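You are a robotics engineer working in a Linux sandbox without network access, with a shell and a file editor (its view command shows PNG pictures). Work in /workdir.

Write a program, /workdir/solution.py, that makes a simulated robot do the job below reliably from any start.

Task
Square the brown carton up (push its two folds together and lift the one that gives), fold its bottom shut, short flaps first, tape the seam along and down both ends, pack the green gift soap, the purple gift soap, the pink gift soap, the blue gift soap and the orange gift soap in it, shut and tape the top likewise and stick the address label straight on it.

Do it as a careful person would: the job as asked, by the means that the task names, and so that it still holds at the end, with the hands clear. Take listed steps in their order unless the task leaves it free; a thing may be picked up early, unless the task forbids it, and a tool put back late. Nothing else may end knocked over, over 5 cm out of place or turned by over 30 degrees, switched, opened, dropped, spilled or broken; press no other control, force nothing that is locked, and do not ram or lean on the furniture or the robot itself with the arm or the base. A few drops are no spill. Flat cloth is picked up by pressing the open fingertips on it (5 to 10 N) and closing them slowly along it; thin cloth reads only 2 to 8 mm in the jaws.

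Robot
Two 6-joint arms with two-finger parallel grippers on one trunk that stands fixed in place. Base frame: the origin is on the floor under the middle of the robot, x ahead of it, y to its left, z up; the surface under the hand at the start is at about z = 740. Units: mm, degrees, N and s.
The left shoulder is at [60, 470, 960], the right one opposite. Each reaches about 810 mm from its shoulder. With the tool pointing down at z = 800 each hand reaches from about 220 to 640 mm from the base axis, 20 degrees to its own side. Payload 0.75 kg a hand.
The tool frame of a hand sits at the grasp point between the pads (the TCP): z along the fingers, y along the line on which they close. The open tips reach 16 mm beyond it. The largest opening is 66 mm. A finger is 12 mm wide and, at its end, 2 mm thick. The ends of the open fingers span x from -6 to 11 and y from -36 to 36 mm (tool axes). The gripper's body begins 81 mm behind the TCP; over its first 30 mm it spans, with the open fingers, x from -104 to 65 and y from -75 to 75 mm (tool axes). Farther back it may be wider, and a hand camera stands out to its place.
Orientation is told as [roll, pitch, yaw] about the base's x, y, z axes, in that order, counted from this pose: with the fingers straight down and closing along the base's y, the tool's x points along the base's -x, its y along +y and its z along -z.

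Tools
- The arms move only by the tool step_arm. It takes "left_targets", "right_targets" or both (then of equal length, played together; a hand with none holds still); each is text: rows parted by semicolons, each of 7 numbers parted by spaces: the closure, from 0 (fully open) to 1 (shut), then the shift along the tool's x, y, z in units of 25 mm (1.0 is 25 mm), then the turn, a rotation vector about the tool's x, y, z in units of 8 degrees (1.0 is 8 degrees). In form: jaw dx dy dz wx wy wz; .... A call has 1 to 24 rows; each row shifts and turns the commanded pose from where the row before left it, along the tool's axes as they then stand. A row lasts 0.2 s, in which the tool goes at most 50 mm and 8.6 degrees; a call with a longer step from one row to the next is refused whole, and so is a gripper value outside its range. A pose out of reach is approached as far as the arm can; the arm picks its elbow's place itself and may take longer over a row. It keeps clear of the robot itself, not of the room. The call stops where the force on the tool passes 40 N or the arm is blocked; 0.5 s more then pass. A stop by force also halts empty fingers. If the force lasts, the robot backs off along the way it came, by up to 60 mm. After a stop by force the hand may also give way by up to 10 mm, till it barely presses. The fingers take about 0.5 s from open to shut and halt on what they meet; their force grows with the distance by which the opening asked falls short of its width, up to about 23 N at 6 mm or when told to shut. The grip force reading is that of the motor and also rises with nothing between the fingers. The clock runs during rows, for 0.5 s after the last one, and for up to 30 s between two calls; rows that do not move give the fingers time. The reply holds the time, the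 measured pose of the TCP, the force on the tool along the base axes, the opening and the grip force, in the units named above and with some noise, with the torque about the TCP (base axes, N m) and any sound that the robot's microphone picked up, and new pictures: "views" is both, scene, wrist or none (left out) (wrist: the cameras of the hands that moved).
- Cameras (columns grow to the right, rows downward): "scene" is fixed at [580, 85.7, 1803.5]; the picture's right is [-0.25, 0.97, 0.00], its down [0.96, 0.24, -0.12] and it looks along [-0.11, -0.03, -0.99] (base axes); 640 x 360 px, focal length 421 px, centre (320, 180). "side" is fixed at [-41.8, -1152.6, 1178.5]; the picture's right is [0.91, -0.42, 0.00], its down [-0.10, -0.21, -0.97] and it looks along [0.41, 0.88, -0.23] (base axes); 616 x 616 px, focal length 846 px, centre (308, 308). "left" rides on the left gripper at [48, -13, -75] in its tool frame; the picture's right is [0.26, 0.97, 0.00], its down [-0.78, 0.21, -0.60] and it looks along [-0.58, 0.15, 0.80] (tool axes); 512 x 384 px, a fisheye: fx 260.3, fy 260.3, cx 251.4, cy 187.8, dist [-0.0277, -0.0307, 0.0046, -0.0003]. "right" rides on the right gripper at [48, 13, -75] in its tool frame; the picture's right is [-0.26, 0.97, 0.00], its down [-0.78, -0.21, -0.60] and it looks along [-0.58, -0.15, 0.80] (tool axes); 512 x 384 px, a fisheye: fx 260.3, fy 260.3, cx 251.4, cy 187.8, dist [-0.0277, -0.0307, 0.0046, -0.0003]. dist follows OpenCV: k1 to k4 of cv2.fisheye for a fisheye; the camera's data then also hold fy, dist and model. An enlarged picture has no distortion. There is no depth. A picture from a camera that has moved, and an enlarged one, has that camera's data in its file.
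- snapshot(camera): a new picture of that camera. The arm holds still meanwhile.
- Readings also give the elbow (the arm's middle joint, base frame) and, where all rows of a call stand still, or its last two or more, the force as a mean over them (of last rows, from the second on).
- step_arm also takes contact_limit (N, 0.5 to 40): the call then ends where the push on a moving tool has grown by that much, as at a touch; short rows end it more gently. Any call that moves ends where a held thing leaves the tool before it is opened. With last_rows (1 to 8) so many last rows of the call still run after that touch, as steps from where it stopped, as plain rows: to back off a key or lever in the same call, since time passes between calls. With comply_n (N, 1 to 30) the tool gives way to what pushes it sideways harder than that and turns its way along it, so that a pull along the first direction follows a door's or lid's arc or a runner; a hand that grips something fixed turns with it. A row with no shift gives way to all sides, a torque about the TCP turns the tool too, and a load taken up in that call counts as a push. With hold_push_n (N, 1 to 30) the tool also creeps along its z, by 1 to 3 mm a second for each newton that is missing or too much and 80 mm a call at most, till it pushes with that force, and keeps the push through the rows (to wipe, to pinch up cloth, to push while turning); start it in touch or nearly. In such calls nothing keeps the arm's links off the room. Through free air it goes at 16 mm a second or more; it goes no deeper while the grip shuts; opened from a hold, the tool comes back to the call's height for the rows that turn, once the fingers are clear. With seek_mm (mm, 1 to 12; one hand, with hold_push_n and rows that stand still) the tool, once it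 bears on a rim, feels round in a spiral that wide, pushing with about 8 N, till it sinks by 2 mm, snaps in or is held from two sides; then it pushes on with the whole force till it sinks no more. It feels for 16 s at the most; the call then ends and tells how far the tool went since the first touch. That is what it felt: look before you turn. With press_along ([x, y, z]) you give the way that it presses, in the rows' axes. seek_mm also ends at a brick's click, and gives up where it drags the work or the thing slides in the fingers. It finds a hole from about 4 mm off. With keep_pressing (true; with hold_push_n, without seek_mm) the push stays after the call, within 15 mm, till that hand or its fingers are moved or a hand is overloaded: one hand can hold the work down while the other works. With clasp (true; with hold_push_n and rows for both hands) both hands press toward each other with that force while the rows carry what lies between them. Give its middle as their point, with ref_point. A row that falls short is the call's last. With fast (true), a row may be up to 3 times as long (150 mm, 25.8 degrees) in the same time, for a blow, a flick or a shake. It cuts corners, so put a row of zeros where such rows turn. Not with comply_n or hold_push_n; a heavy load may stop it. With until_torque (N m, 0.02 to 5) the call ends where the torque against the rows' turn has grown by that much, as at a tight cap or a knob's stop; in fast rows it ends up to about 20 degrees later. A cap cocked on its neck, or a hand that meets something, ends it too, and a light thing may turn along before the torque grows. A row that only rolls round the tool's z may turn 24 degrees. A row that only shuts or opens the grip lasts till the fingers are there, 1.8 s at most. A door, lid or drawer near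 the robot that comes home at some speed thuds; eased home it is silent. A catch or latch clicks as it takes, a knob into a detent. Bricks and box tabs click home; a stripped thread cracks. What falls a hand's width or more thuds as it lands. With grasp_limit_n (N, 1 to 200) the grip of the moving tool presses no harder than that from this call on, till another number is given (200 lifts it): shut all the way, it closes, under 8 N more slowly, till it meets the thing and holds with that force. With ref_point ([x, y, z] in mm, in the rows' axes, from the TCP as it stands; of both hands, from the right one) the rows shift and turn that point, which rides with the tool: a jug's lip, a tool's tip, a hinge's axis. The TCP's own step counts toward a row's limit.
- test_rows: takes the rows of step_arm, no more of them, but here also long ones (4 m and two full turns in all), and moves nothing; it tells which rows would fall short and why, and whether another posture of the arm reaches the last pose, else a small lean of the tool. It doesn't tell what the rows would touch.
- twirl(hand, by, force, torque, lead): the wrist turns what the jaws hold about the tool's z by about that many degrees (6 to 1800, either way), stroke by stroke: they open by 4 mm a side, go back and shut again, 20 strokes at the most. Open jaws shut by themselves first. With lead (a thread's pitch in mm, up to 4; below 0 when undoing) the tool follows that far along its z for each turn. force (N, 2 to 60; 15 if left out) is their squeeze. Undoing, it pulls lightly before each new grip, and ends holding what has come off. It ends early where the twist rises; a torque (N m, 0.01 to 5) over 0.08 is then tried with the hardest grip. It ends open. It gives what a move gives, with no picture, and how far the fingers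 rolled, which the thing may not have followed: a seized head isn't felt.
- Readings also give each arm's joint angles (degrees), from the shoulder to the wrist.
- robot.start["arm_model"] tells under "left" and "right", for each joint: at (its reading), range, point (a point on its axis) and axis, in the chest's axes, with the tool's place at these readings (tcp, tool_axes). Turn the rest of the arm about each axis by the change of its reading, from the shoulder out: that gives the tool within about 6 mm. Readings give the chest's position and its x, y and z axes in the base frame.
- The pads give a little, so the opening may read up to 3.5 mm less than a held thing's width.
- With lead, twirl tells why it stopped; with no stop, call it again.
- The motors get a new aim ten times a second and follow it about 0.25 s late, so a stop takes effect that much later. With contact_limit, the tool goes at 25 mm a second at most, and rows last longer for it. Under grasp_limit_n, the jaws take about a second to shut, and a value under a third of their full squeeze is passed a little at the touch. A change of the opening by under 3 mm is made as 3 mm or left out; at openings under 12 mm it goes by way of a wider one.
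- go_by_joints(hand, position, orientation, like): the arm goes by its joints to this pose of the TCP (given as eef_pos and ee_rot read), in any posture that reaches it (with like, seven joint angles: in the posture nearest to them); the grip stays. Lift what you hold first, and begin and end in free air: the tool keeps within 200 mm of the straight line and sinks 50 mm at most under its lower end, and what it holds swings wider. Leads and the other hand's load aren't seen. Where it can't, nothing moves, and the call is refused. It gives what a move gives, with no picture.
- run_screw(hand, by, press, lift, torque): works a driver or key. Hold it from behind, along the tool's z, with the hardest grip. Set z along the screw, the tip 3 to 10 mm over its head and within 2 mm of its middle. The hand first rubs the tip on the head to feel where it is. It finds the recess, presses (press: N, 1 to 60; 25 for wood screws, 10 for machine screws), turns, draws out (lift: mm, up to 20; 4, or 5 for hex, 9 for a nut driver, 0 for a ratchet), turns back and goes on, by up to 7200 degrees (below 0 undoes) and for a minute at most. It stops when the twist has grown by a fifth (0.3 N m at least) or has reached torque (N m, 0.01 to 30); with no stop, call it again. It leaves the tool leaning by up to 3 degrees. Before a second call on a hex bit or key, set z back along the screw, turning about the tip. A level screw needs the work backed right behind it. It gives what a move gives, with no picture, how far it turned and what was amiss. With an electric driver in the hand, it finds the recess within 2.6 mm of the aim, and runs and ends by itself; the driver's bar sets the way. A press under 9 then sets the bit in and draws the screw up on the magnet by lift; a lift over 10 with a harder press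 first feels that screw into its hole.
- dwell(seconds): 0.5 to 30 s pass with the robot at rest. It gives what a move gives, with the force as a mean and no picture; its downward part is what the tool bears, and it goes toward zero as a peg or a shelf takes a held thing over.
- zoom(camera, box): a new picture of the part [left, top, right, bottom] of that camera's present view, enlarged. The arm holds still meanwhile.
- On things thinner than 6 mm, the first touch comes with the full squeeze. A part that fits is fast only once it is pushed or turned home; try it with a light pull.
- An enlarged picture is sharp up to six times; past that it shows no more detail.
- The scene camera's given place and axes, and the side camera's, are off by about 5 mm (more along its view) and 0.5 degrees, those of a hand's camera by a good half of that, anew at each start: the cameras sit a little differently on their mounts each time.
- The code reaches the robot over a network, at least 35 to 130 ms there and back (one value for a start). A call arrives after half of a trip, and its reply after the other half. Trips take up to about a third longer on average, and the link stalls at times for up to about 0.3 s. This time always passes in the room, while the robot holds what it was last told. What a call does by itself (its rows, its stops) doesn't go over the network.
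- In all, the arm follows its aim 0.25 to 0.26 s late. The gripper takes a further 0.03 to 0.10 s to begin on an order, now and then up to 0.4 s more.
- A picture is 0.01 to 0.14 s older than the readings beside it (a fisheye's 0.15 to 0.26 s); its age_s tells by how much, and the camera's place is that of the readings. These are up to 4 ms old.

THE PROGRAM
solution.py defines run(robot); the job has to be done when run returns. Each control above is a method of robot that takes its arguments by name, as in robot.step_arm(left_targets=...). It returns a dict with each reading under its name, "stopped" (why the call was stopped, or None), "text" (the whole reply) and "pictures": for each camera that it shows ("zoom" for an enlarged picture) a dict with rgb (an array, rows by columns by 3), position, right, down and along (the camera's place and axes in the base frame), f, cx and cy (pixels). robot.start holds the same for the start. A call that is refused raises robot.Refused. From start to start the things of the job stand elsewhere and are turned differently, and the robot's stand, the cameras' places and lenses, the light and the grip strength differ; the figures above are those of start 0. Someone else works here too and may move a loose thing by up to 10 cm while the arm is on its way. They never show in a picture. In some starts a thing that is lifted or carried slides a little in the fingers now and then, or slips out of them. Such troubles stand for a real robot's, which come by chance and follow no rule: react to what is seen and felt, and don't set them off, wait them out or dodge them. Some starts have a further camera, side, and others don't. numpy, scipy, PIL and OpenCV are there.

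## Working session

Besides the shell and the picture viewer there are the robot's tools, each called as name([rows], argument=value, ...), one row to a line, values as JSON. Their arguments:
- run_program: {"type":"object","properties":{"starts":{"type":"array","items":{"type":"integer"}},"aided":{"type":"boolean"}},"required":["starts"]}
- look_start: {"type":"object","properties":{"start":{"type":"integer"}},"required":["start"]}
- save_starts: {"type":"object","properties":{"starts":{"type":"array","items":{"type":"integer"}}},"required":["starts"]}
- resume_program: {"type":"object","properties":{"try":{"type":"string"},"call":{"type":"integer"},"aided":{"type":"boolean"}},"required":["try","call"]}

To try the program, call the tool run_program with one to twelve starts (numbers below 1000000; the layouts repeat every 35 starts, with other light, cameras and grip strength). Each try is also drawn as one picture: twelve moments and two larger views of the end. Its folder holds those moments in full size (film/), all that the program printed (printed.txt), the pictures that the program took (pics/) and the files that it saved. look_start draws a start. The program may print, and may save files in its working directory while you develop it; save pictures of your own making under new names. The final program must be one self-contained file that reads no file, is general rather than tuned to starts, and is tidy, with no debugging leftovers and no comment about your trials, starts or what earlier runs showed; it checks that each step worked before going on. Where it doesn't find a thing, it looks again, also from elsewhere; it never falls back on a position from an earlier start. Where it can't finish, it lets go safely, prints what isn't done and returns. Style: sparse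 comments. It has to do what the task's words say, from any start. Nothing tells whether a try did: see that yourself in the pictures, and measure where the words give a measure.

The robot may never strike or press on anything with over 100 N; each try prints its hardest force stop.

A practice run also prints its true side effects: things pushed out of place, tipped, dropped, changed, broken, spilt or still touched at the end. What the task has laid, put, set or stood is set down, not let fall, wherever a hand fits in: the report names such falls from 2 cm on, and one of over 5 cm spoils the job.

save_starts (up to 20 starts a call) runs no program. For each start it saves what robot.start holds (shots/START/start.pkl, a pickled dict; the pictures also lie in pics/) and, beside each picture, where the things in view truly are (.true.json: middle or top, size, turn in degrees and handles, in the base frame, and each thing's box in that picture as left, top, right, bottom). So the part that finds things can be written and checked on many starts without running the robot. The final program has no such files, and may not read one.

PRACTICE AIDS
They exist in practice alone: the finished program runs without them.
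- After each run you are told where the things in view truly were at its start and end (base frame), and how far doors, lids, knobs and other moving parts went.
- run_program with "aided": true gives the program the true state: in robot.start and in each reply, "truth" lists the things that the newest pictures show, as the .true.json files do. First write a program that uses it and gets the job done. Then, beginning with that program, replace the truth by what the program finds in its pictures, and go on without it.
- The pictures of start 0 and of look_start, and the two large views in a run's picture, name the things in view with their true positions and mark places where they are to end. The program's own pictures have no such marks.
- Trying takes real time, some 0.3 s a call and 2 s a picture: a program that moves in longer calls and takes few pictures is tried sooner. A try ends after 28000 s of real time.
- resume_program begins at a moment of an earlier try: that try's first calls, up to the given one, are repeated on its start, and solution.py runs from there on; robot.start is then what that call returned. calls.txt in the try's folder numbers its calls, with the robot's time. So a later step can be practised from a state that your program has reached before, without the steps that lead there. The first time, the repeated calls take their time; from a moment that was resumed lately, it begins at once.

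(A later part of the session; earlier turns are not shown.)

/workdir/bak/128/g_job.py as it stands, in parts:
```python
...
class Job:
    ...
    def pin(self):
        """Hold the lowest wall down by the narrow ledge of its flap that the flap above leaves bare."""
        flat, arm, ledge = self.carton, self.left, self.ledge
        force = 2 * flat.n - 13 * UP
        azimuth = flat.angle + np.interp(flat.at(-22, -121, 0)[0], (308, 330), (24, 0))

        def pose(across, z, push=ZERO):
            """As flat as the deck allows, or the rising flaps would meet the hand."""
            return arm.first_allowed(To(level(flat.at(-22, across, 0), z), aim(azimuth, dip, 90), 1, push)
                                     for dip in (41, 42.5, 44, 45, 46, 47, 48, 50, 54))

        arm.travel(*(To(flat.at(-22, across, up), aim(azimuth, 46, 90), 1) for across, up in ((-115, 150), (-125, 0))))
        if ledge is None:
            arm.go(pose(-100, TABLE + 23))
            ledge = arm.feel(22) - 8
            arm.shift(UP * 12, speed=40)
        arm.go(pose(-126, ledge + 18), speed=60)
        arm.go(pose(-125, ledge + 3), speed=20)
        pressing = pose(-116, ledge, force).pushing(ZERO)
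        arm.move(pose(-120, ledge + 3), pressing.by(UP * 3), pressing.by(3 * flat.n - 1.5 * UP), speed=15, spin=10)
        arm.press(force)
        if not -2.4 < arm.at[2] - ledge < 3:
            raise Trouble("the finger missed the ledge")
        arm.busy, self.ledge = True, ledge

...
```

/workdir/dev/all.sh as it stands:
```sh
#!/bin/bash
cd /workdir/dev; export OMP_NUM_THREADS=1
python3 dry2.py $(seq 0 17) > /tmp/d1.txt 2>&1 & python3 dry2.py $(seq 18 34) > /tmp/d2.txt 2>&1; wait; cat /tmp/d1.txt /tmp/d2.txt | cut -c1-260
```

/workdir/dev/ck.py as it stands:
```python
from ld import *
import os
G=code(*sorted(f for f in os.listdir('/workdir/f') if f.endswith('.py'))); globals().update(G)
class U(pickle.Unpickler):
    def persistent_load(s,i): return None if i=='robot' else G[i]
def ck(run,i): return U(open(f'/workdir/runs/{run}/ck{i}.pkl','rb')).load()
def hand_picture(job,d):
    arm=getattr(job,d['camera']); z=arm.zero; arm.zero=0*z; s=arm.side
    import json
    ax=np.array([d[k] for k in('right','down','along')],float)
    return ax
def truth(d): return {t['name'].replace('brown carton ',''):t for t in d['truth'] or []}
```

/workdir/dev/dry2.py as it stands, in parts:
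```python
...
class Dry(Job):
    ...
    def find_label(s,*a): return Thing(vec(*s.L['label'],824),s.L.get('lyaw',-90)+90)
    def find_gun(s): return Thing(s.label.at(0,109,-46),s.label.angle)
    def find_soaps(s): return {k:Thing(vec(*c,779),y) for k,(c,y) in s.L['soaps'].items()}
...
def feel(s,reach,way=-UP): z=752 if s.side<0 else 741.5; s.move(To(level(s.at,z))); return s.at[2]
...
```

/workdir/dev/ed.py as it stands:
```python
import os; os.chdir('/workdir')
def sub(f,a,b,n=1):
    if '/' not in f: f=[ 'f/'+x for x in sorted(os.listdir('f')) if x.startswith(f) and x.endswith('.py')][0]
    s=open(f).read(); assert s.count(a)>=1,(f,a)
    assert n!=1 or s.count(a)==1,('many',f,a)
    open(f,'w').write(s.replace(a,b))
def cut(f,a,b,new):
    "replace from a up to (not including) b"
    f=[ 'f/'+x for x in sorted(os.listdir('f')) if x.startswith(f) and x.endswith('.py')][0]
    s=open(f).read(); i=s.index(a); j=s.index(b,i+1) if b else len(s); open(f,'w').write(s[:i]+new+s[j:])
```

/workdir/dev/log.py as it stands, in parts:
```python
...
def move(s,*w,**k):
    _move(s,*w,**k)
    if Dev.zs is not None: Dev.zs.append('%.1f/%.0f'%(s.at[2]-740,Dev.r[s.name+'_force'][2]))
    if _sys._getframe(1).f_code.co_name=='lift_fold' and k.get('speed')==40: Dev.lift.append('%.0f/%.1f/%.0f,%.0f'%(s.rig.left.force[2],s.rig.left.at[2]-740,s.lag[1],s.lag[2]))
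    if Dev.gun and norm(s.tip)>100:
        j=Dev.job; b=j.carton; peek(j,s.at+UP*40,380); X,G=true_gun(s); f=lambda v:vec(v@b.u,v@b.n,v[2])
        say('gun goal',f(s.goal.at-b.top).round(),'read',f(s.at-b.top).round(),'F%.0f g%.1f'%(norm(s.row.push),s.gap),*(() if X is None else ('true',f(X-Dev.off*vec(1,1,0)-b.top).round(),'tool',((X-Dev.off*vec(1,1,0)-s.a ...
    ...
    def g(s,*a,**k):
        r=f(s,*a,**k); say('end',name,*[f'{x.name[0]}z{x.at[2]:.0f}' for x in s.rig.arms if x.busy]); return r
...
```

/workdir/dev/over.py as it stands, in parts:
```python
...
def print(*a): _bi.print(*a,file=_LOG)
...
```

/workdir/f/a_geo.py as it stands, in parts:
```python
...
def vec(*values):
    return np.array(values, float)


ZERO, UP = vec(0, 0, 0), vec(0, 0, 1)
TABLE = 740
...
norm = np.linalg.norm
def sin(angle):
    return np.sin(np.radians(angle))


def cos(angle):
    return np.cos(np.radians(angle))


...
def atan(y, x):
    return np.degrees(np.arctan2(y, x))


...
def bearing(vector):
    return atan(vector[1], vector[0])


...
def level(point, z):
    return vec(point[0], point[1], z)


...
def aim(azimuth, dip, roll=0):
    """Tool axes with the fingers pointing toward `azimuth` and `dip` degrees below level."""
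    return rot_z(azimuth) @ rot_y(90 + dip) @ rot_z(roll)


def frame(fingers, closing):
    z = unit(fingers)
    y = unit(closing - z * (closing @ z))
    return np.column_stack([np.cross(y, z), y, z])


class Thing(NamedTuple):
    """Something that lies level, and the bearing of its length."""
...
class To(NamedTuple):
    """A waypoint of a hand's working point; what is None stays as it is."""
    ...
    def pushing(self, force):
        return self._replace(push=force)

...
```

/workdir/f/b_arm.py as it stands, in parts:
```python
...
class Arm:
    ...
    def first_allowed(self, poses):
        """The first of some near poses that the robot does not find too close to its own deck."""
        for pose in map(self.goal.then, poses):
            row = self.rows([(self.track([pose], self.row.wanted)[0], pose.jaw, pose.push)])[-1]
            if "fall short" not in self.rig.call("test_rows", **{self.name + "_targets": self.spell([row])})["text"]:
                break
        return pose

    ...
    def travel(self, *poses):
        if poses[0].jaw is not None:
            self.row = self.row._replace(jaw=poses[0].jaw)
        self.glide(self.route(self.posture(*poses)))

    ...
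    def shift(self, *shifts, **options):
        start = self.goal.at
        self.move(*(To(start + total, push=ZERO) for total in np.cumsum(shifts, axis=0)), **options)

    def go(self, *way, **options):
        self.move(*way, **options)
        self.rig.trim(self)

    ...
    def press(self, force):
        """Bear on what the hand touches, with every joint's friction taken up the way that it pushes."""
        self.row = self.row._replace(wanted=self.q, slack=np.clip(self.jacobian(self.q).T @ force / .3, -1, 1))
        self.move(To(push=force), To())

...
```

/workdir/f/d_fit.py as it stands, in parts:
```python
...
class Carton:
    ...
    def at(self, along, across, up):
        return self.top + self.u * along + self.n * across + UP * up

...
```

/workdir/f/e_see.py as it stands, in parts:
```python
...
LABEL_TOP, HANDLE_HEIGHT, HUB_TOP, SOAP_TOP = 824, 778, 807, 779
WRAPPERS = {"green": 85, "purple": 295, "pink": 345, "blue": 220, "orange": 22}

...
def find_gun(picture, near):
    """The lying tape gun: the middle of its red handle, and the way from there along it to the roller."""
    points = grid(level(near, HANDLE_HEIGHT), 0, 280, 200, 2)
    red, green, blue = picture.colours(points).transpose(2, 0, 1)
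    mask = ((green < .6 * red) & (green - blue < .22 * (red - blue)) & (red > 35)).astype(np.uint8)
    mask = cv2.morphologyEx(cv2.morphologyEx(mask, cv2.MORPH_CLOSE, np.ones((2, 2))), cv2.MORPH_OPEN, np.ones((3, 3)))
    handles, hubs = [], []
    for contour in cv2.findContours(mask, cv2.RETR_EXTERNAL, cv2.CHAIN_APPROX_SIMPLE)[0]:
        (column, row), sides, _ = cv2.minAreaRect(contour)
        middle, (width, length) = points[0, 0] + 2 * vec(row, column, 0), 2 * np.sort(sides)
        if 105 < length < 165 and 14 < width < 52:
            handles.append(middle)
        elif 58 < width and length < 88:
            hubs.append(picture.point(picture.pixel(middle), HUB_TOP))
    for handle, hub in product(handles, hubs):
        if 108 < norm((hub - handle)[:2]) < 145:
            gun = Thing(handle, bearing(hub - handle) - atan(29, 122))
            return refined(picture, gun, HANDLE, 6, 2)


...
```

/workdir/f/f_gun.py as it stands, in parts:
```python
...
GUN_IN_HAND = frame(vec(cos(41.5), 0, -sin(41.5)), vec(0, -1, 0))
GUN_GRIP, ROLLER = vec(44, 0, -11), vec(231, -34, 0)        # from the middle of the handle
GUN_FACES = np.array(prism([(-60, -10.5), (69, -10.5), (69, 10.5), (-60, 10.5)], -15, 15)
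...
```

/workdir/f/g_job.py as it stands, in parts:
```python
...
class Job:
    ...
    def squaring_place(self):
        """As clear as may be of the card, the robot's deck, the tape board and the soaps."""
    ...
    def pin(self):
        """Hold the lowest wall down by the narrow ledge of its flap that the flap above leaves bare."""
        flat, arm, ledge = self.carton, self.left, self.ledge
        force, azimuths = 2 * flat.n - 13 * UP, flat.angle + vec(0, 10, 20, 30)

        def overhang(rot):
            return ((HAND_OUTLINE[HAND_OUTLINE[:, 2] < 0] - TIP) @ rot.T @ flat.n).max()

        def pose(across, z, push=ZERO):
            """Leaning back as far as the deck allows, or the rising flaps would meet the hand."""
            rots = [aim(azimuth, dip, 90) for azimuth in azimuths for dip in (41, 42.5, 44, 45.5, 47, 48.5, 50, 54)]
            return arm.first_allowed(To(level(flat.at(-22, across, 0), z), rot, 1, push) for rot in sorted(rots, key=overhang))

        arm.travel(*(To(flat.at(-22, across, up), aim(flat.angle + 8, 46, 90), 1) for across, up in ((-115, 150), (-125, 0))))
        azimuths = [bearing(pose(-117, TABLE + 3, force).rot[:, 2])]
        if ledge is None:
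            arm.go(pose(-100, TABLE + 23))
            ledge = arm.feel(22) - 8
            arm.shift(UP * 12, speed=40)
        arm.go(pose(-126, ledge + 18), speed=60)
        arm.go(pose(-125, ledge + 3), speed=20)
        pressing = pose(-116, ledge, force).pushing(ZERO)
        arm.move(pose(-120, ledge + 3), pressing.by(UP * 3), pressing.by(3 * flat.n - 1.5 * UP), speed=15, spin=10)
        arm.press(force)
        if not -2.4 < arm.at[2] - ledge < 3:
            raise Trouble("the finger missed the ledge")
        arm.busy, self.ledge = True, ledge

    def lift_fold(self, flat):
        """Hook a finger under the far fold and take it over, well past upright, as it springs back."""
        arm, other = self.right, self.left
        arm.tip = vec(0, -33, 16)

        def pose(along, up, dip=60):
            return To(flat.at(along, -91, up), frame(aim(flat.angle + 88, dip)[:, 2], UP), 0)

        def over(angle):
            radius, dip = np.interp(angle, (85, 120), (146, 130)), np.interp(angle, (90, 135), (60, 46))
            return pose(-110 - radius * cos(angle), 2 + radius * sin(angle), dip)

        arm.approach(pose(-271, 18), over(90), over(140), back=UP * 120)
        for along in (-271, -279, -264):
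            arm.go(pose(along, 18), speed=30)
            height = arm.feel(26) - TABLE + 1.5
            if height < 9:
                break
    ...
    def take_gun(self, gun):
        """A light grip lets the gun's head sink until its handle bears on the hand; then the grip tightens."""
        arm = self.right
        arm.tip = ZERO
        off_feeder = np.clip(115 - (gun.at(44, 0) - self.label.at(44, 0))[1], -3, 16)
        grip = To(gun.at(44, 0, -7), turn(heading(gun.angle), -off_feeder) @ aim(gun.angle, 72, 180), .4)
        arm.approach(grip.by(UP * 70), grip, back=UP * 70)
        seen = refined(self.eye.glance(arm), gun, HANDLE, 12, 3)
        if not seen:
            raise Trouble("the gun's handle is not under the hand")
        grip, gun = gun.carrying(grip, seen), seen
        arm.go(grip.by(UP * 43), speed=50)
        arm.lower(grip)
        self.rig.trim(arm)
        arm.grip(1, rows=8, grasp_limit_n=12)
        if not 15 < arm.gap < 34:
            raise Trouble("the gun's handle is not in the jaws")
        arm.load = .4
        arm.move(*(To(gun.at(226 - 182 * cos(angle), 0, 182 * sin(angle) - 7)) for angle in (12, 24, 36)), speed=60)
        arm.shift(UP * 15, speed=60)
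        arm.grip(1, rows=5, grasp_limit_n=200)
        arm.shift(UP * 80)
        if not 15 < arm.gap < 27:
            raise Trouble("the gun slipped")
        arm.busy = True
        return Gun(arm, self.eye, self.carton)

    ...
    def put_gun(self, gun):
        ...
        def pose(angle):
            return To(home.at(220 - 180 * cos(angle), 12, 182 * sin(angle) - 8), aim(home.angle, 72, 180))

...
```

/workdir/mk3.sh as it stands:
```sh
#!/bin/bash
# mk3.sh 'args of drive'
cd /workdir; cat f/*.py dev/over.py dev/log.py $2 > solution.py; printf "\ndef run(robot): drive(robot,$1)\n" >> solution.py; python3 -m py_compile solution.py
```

View /workdir/v/a.png

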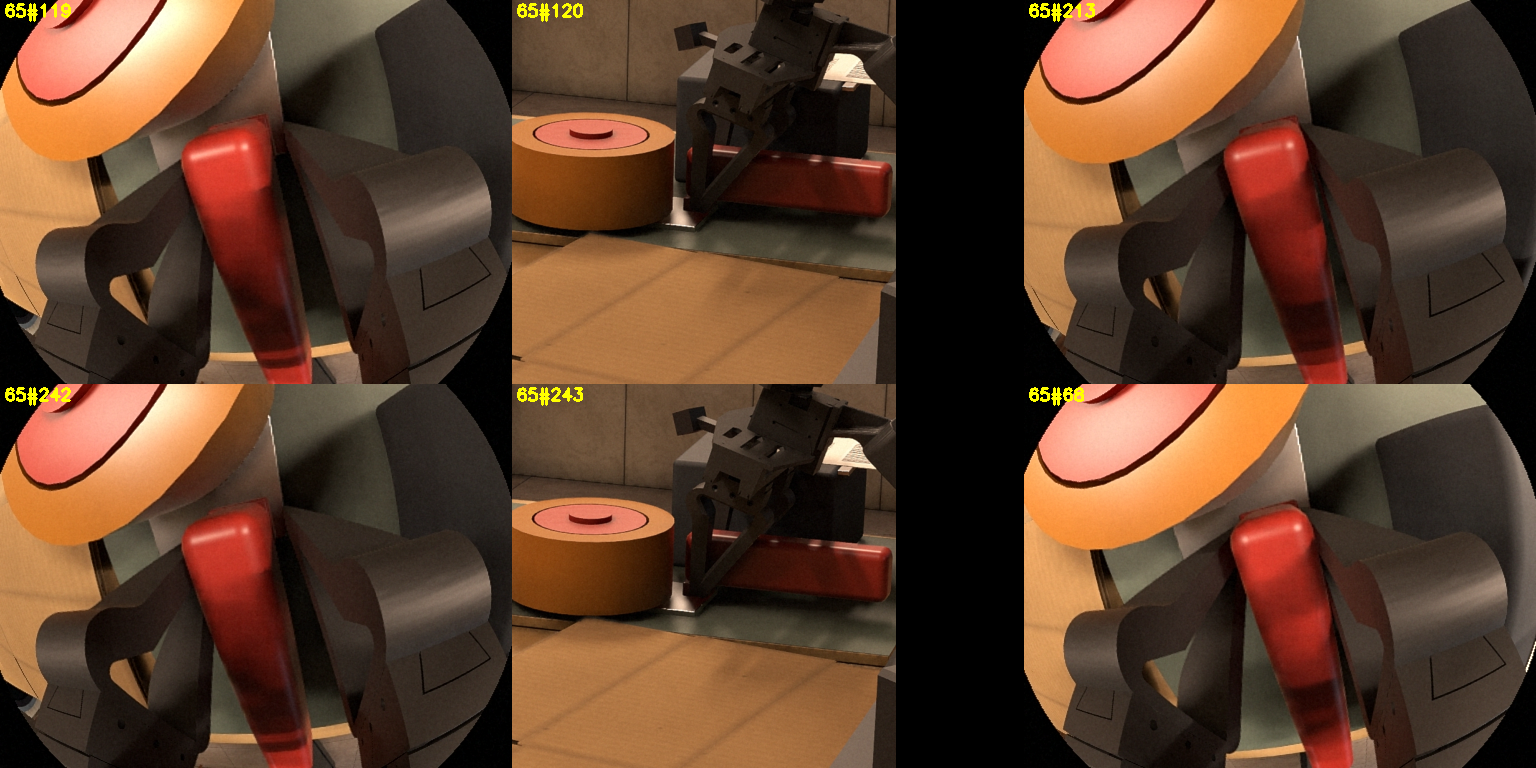

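```bash
cd /workdir/dev && cat > t_hub.py <<'E'
from ck import *
import re
seen={}
for r in sorted(glob.glob('/workdir/runs/1[23]*_start*')):
    if not os.path.exists(r+'/ck1.pkl'): continue
    try: n,off,j=ck(r.split('/')[-1],1)
    except Exception as e: continue
    s=int(r.split('start')[1]); flat=j.squaring_place(); g=j.gun_home; hub=g.at(122,29)
    out=[]
    for az,dip in ((88,60),(88,68),(80,66)):
        rot=frame(aim(flat.angle+az,dip)[:,2],UP); tip=flat.at(-271,-91,0)
        P=np.array([(x,y,z) for x in np.linspace(-25,25,5) for y in (-75,-60,-45) for z in (-73,-98)])
        W=tip+(P-vec(0,-33,16))@rot.T; d=norm((W-hub)[:,:2],axis=1); k=np.argmin(np.maximum(d-53,W[:,2]-807))
        out.append('%.0f (d%.0f z%.0f dx%.0f)'%(max(d[k]-53,W[k,2]-807),d.min(),W[k,2],(W.mean(0)-hub)[0]))
    L=[l for l in open(r+'/log.txt') if 'felt right' in l][:1]
    seen[s%35]=f"{s%35} {r.split('/')[-1]} {' | '.join(out)} felt {' '.join(L[0].split()[-3:]) if L else ''}"
for k in sorted(seen): print(seen[k])
E
python3 t_hub.py
```

```text
0 126_start35 99 (d152 z825 dx-177) | 99 (d152 z830 dx-176) | 108 (d161 z839 dx-186) felt 3.6/5 2.9/4 2.6/10
1 126_start36 13 (d66 z796 dx-91) | 14 (d66 z807 dx-91) | 24 (d77 z804 dx-100) felt 3.6/4 2.8/8 2.7/12
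2 126_start37 80 (d133 z818 dx-158) | 81 (d134 z830 dx-157) | 91 (d144 z810 dx-167) felt 1.8/9 1.8/10 1.9/17
3 126_start38 64 (d117 z825 dx-141) | 64 (d117 z830 dx-140) | 73 (d126 z839 dx-150) felt 5.5/6 3.9/8 3.9/13
4 130_start39 55 (d108 z796 dx-132) | 55 (d108 z830 dx-132) | 65 (d118 z833 dx-141) felt 4.6/6 2.3/6 2.2/10
5 128_start40 81 (d134 z825 dx-158) | 81 (d134 z830 dx-158) | 90 (d143 z839 dx-167) felt 3.9/4 2.4/9 2.4/13
6 123_start41 83 (d136 z796 dx-161) | 83 (d136 z830 dx-160) | 93 (d146 z810 dx-169) felt 1.1/6 1.0/9 1.2/14
7 120_start42 48 (d101 z825 dx-126) | 48 (d101 z830 dx-125) | 58 (d111 z810 dx-135) felt 4.5/8 4.6/8 4.7/13
8 130_start43 58 (d111 z796 dx-136) | 58 (d111 z830 dx-135) | 69 (d122 z810 dx-145) felt 2.0/7 1.8/8 1.7/14
9 124_start44 99 (d152 z825 dx-177) | 99 (d152 z830 dx-177) | 109 (d162 z839 dx-186) felt -1.0/6 -0.9/5 -1.1/12
10 126_start45 38 (d91 z796 dx-116) | 38 (d91 z830 dx-115) | 49 (d102 z833 dx-125) felt 3.6/5 3.5/9 3.4/18
11 130_start46 114 (d167 z796 dx-191) | 114 (d167 z830 dx-191) | 124 (d177 z839 dx-200) felt 3.3/5 2.8/8 2.8/13
12 126_start47 37 (d90 z825 dx-115) | 37 (d90 z830 dx-114) | 47 (d100 z810 dx-124) felt 4.2/5 2.6/5 1.7/13
13 126_start48 36 (d89 z825 dx-114) | 36 (d89 z830 dx-113) | 46 (d99 z810 dx-123) felt 4.1/8 4.1/9 3.9/16
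14 128_start49 88 (d141 z825 dx-166) | 88 (d141 z830 dx-165) | 97 (d150 z839 dx-174) felt 4.5/4 2.9/6 2.9/11
15 124_start50 14 (d67 z796 dx-92) | 15 (d67 z807 dx-91) | 25 (d78 z804 dx-100) felt 3.2/5 2.8/7 2.7/13
16 124_start51 6 (d59 z796 dx-84) | 8 (d59 z807 dx-84) | 17 (d70 z804 dx-93) felt 5.2/4 3.0/5 2.9/11
17 130_start52 34 (d87 z825 dx-112) | 34 (d87 z830 dx-111) | 44 (d97 z810 dx-120) felt 2.2/4 1.6/7 1.5/10
18 130_start53 23 (d76 z796 dx-100) | 23 (d76 z830 dx-99) | 33 (d86 z833 dx-109) felt 5.4/5 4.7/7 4.9/10
19 124_start54 110 (d163 z825 dx-188) | 110 (d163 z830 dx-187) | 119 (d172 z839 dx-197) felt 5.3/5 4.9/5 4.9/11
20 130_start55 37 (d90 z796 dx-114) | 37 (d90 z830 dx-114) | 47 (d100 z833 dx-123) felt 2.2/4 2.2/8 2.1/11
21 128_start56 35 (d88 z825 dx-113) | 35 (d88 z830 dx-113) | 45 (d98 z810 dx-122) felt 0.7/6 0.7/8 0.6/14
22 130_start57 87 (d140 z796 dx-165) | 87 (d140 z830 dx-164) | 97 (d150 z810 dx-174) felt 1.6/6 1.4/9 1.4/12
23 130_start58 42 (d95 z796 dx-119) | 42 (d95 z830 dx-119) | 52 (d105 z810 dx-128) felt 1.6/4 1.1/8 1.0/14
25 124_start60 21 (d74 z796 dx-98) | 22 (d74 z807 dx-98) | 32 (d85 z833 dx-107) felt 1.1/6 1.0/10 0.9/14
26 120_start61 30 (d83 z825 dx-108) | 30 (d83 z830 dx-108) | 41 (d94 z810 dx-117) felt 2.8/7 2.8/9 2.7/15
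27 126_start97 21 (d74 z796 dx-99) | 22 (d74 z807 dx-98) | 32 (d85 z833 dx-107) felt 3.8/4 2.3/7 2.2/13
28 130_start63 94 (d147 z825 dx-172) | 94 (d147 z830 dx-171) | 103 (d156 z839 dx-181) felt 3.1/5 3.0/9 2.8/16
29 130_start99 -11 (d27 z796 dx-53) | -0 (d28 z807 dx-54) | -3 (d39 z804 dx-63) felt 23.9/31 24.0/34 23.8/36
30 130_start65 -1 (d52 z796 dx-77) | 1 (d52 z807 dx-77) | 10 (d63 z804 dx-86) felt 4.5/6 4.0/7 4.0/13
31 124_start66 54 (d107 z796 dx-131) | 54 (d107 z830 dx-131) | 64 (d117 z833 dx-140) felt 0.6/5 0.5/9 0.2/13
32 126_start67 59 (d112 z825 dx-135) | 59 (d112 z807 dx-133) | 68 (d121 z839 dx-142) felt 3.9/5 2.3/8 2.3/13
33 124_start103 85 (d138 z825 dx-162) | 85 (d138 z830 dx-162) | 94 (d147 z839 dx-171) felt 4.5/4 3.8/6 3.9/11
34 128_start69 23 (d76 z818 dx-103) | 25 (d78 z830 dx-105) | 36 (d89 z827 dx-113) felt 4.9/4 2.9/4 2.7/9
```

```bash
cd /workdir && python3 - <<'E'
import sys; sys.path.insert(0,'/workdir/dev')
from ed import *
cut('g',"        force, azimuths = 2 * flat.n","        arm.press(force)",'''        force = 2 * flat.n - 13 * UP

        def pose(across, z, rot):
            return To(level(flat.at(-22, across, 0), z), rot, 1)

        rots = [aim(flat.angle + 2, dip, 90) for dip in range(41, 55)]
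        arm.travel(pose(-115, TABLE + 150, rots[5]), pose(-125, TABLE, rots[5]))
        behind, pinning = (arm.first_allowed(pose(across, TABLE + 3, rot).pushing(push) for rot in rots).rot
                           for across, push in ((-126, ZERO), (-117, force)))
        if ledge is None:
            arm.go(pose(-100, TABLE + 23, pinning))
            ledge = arm.feel(22) - 8
            arm.shift(UP * 12, speed=40)
        arm.go(pose(-126, ledge + 18, behind), speed=60)
        arm.go(pose(-125, ledge + 3, behind), speed=20)
        arm.move(pose(-116, ledge + 3, pinning), pose(-113, ledge - 1.5, pinning), speed=15, spin=10)
''')
sub('g','''        """Hold the lowest wall down by the narrow ledge of its flap that the flap above leaves bare."""
''','''        """Hold the lowest wall down by the narrow ledge of its flap that the flap above leaves bare.

        The hand leans back as far as the robot's deck allows, or the rising flaps would meet it.
        """
''')
sub('g','''        arm.tip = vec(0, -33, 16)

        def pose(along, up, dip=60):
            return To(flat.at(along, -91, up), frame(aim(flat.angle + 88, dip)[:, 2], UP), 0)
''','''        arm.tip = vec(0, -33, 16)
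        off_tape_roll = np.interp((self.gun_home.at(*HUB) - flat.at(-351, -91, 0))[0], (50, 95), (62, 88))

        def pose(along, up, dip=60):
            azimuth = flat.angle + np.interp(up, (25, 90), (off_tape_roll, 88))
            return To(flat.at(along, -91, up), frame(aim(azimuth, dip)[:, 2], UP), 0)
''')
sub('e',"gun = Thing(handle, bearing(hub - handle) - atan(29, 122))","gun = Thing(handle, bearing(hub - handle) - bearing(HUB))")
sub('e','WRAPPERS = {',"HUB = (122, 29)                                             # from the middle of the gun's handle\nWRAPPERS = {")
sub('g',"[1], -3, 16)","[1], 4, 16)")
sub('g',"grip = To(gun.at(44, 0, -7), turn","grip = To(gun.at(42, 0, -6), turn")
sub('g',"gun.at(226 - 182 * cos(angle), 0, 182 * sin(angle) - 7)","gun.at(226 - 184 * cos(angle), 0, 184 * sin(angle) - 6)")
sub('g',"home.at(220 - 180 * cos(angle), 12, 182 * sin(angle) - 8)","home.at(220 - 182 * cos(angle), 9, 184 * sin(angle) - 7)")
sub('f',"vec(44, 0, -11)","vec(42, 0, -10)")
E
sed -i 's/s.label.at(0,109,-46)/s.label.at(*eval(os.environ.get("GUN","0,109")),-46)/' dev/dry2.py; cat dev/dry_extra.py | head -70; GUN=-6,121 dev/all.sh
```

```text
STEPS=[lambda j:[s() for n,s in j.steps()]]
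Dry.find_soap=lambda s,c:s.soaps[c]
Dry.find_label=lambda s,near,span,angle=0:Thing(vec(*s.L['label'],824),s.L.get('lyaw',-90)+90) if angle==0 else Thing(near,angle)
Eye.glance=lambda *a:None
class _S(list):
    def __contains__(s,x): return x!='snap'
    def count(s,x): return 9
    def __getitem__(s,k): return ['rip']*9
_ri=Rig.__init__
def _i(s,r): _ri(s,r); s.sounds=_S()
Rig.__init__=_i
_eased=Arm.eased
def eased(s,p):
    q=_eased(s,p)
    if q is not p and sys._getframe(2).f_code.co_name=='track' and sys._getframe(3).f_code.co_name!='track' and 'postures' not in [sys._getframe(k).f_code.co_name for k in (3,4)]:
        k=(j.stage,s.name[0]); LEAN[k]=max(LEAN.get(k,0),norm(turn_between(p.rot,q.rot)))
    return q
Arm.eased=eased; LEAN={}
if '-q' in sys.argv:
    _play=Rig.play
    def play(s,paths,**k):
        if j.stage in os.environ.get('S','').split(): print(j.stage,*[f'{a.name[0]} {p[-1][0].round()}' for a,p in paths.items()],sys._getframe(2).f_lineno)
        _play(s,paths,**k)
    Rig.play=play
def _cloud():
    P=[]
    def box(x,y,z):
        g=np.array(np.meshgrid(*[np.linspace(a,b,max(2,int((b-a)/14)+1)) for a,b in (x,y,z)])).reshape(3,-1).T
        P.append(g[((g==[x[0],y[0],z[0]])|(g==[x[1],y[1],z[1]])).any(axis=1)])
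    box((-28,28),(-75,75),(-98,-73)); box((45,65),(-25,25),(-90,-70)); box((-110,-60),(-25,25),(-138,-96)); box((-32,32),(-32,32),(-200,-98))
    return np.vstack(P)
CLOUD=_cloud()
def hand_cloud(a,q,jaw):
    p,R,_=a.forward(q); g=33*(1-jaw)
    F=[(sx*x,sy*(g+y),z) for z,x,y in ((16,5,2),(5,9,8),(-5,12,13),(-20,17,19),(-35,22,25),(-50,30,25),(-70,30,25)) for sx in (-1,0,1) for sy in (-1,1)]
    return p+np.vstack([CLOUD,F])@R.T
NEAR={}
def hands_apart(r,stage):
    c=[hand_cloud(r.A[h],r.q[h],r.jaw[h]) for h in ('left','right')]
    from scipy.spatial.distance import cdist
    for k,(h,o) in enumerate((('left','right'),('right','left'))):
        P=r.A[o].forward(r.q[o])[2][0]; L=np.vstack([np.linspace(P[1],P[2],12),np.linspace(P[2],P[3],12)]); C=c[k]
        if stage=='run_tape' and h=='right': p,R,_=r.A[h].forward(r.q[h]); C=np.vstack([C,p+GUNPTS@R.T])
        key='L'+h[0]+stage; d=cdist(C,L).min()-45
        if d<NEAR.get(key,999): NEAR[key]=d; WHERE[key]=[f'{f.name}:{f.lineno}' for f in traceback.extract_stack()[-12:-4] if f.name not in ('g','move','play','call')]
    if norm(c[0].mean(0)-c[1].mean(0))<400:
        from scipy.spatial.distance import cdist
        D=cdist(*c)
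        if D.min()<NEAR.get(stage,999):
            NEAR[stage]=D.min(); ix=np.unravel_index(D.argmin(),D.shape); WHERE[stage]=[((c[k][ix[k]]-r.A[h].forward(r.q[h])[0])@r.A[h].forward(r.q[h])[1]).round() for k,h in enumerate(('left','right'))]+[sys._getframe(7).f_lineno]
WHERE={}
TRACE=[]

_PRY,_NOD=map(float,os.environ.get('GUN','0 0').split())
def _see(s,face):
    s.believe(vec(_NOD,s.state[1] if face else 0,0,0,0)); return True
Gun.see=_see; Gun.pried=lambda s:_PRY
if os.environ.get('OLD'):
    _cut=Gun.cut
    def cut_(s): _cut(s); s.arm.shift(UP*80); s.arm.shift(-UP*80)
    Gun.cut=cut_
if os.environ.get('STRAY'):
    _pb=Job.put_back; _rng=np.random.default_rng(int(os.environ['STRAY']))
    def pb(s):
        if sys._getframe(1).f_code.co_name=='tape':
            a=_rng.uniform(0,360); d=heading(a)*40; e=_rng.uniform(-14,14); s.carton=s.rig.carton=s.carton.moved(s.carton.top+d,s.carton.angle+e); print(end=f'({d[0]:.0f},{d[1]:.0f},{e:.0f})')
        _pb(s)
    Dry.put_back=pb
Traceback (most recent call last):
  File "/workdir/dev/dry2.py", line 38, in <module>
    if os.path.exists('/workdir/dev/dry_extra.py'): exec(open('/workdir/dev/dry_extra.py').read())
                                                    ~~~~^^^^^^^^^^^^^^^^^^^^^^^^^^^^^^^^^^^^^^^^^^
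  File "<string>", line 54, in <module>
ValueError: could not convert string to float: '-6,121'
Traceback (most recent call last):
  File "/workdir/dev/dry2.py", line 38, in <module>
    if os.path.exists('/workdir/dev/dry_extra.py'): exec(open('/workdir/dev/dry_extra.py').read())
                                                    ~~~~^^^^^^^^^^^^^^^^^^^^^^^^^^^^^^^^^^^^^^^^^^
  File "<string>", line 54, in <module>
ValueError: could not convert string to float: '-6,121'
```

```bash
cd /workdir && sed -i 's/os.environ.get("GUN","0,109")/os.environ.get("PARK","0,109")/' dev/dry2.py; PARK=-6,121 dev/all.sh | cut -c1-200
```

```text
0 t1100  | | near lift_fold23 fold_short_21 run_tape28 splay10 hold_short_23 fold_top25 lay_label6 
1 t1114 take_label.r:deck-6 lay_label.r:deck-18 | | near lift_fold23 fold_short_25 run_tape28 splay10 hold_short_23 fold_top25 lay_label10 
2 t1076 lay_label.r:deck-4 | | near lift_fold23 fold_short_21 run_tape28 splay10 hold_short_23 fold_top25 lay_label8 
3 t1068 pin.l:deck-11 lay_label.r:deck-1 | | near lift_fold23 fold_short_21 run_tape28 splay10 hold_short_23 fold_top25 lay_label9 
4 t1070  | | near lift_fold23 fold_short_21 run_tape28 splay10 hold_short_23 fold_top25 lay_label9 
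5 t1078  | | near lift_fold23 fold_short_21 run_tape28 splay10 hold_short_23 fold_top25 lay_label6 
6 t1101  | | near lift_fold23 run_tape28 splay10 hold_short_23 fold_top25 lay_label6 
7 t1060  | | near lift_fold24 fold_short_21 run_tape28 splay11 hold_short_23 fold_top25 lay_label9 
8 t1069  | | near lift_fold23 fold_short_21 run_tape28 splay10 hold_short_23 fold_top25 lay_label9 
9 t1084  | | near lift_fold23 fold_short_23 run_tape28 splay10 hold_short_23 fold_top25 lay_label6 
10 t1102 lay_label.r:deck-7 | | near lift_fold23 fold_short_27 run_tape28 splay10 hold_short_23 fold_top25 lay_label7 
11 t1073  | | near lift_fold23 fold_short_21 run_tape28 splay10 hold_short_23 fold_top25 lay_label6 
12 t1100 lay_label.r:deck-7 | | near lift_fold23 fold_short_27 run_tape28 splay10 hold_short_23 fold_top25 lay_label7 
13 t1102 lay_label.r:deck-7 | | near lift_fold23 fold_short_27 run_tape28 splay10 hold_short_23 fold_top25 lay_label7 
14 t1078  | | near lift_fold23 fold_short_21 run_tape28 splay10 hold_short_23 fold_top25 lay_label6 
15 t1102 pin.l:deck-3 lay_label.r:deck-23 | | near lift_fold23 fold_short_25 run_tape28 splay10 hold_short_23 fold_top25 lay_label10 
16 t1065 pin.l:deck-3 take_label.r:deck-1 lay_label.r:deck-15 | | near lift_fold23 fold_short_21 run_tape28 splay10 hold_short_23 fold_top25 lay_label11 
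17 t1063  | | near lift_fold23 fold_short_21 run_tape28 splay10 hold_short_23 fold_top25 lay_label9 
18 t1074 take_label.r:deck-4 lay_label.r:deck-5 | | near lift_fold23 fold_short_21 run_tape28 splay10 hold_short_23 fold_top25 lay_label8 
19 t1064  | | near lift_fold23 fold_short_19 run_tape29 splay12 hold_short_23 fold_top25 lay_label6 
20 t1076 lay_label.r:deck-4 | | near lift_fold23 fold_short_21 run_tape28 splay10 hold_short_23 fold_top25 lay_label8 
21 t1074 lay_label.r:deck-1 | | near lift_fold23 fold_short_21 run_tape28 splay10 hold_short_23 fold_top25 lay_label9 
22 t1077  | | near lift_fold23 fold_short_21 run_tape28 splay10 hold_short_23 fold_top25 lay_label6 
23 t1068  | | near lift_fold23 fold_short_21 run_tape28 splay10 hold_short_23 fold_top25 lay_label9 
24 t1077 take_label.r:deck-17 lay_label.r:deck-6 | | near lift_fold23 fold_short_21 run_tape28 splay10 hold_short_23 fold_top25 lay_label10 
25 t1071 pin.l:deck-3 lay_label.r:deck-16 | | near lift_fold23 fold_short_21 run_tape28 splay10 hold_short_23 fold_top25 lay_label11 
26 t1068  | | near lift_fold24 fold_short_20 run_tape28 splay11 hold_short_23 fold_top25 lay_label9 
27 t1102 pin.l:deck-11 lay_label.r:deck-23 | | near lift_fold23 fold_short_25 run_tape28 splay10 hold_short_23 fold_top25 lay_label10 
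28 t1106  | | near lift_fold23 run_tape28 splay10 hold_short_23 fold_top25 lay_label6 
29 t1098 pin.l:deck-35 unpin.l:deck-23 take_label.r:deck-13 lay_label.r:deck-23 | | near lift_fold23 fold_short_25 run_tape28 splay10 hold_short_23 fold_top25 lay_label10 
30 t1076 pin.l:deck-3 lay_label.r:deck-19 | | near lift_fold23 fold_short_21 run_tape28 splay10 hold_short_23 fold_top25 lay_label11 
31 t1071 pack.l:card-25 | | near lift_fold23 fold_short_21 run_tape28 splay10 hold_short_23 fold_top25 lay_label9 
32 t1090 pin.l:deck-6 take_label.r:deck-12 lay_label.r:deck-17 | | near lift_fold23 fold_short_21 run_tape28 splay10 hold_short_23 fold_top25 lay_label11 
33 t1066  | | near lift_fold22 fold_short_17 splay18 hold_short_23 fold_top25 lay_label6 
34 t1107 pin.l:deck-3 lay_label.r:deck-4 | | near lift_fold23 fold_short_21 run_tape28 splay10 hold_short_23 fold_top25 lay_label8 
```

```bash
cd /workdir && mkdir -p bak/132 && cp f/*.py bak/132/ && ./mk3.sh ""
```

```text
(no output)
```

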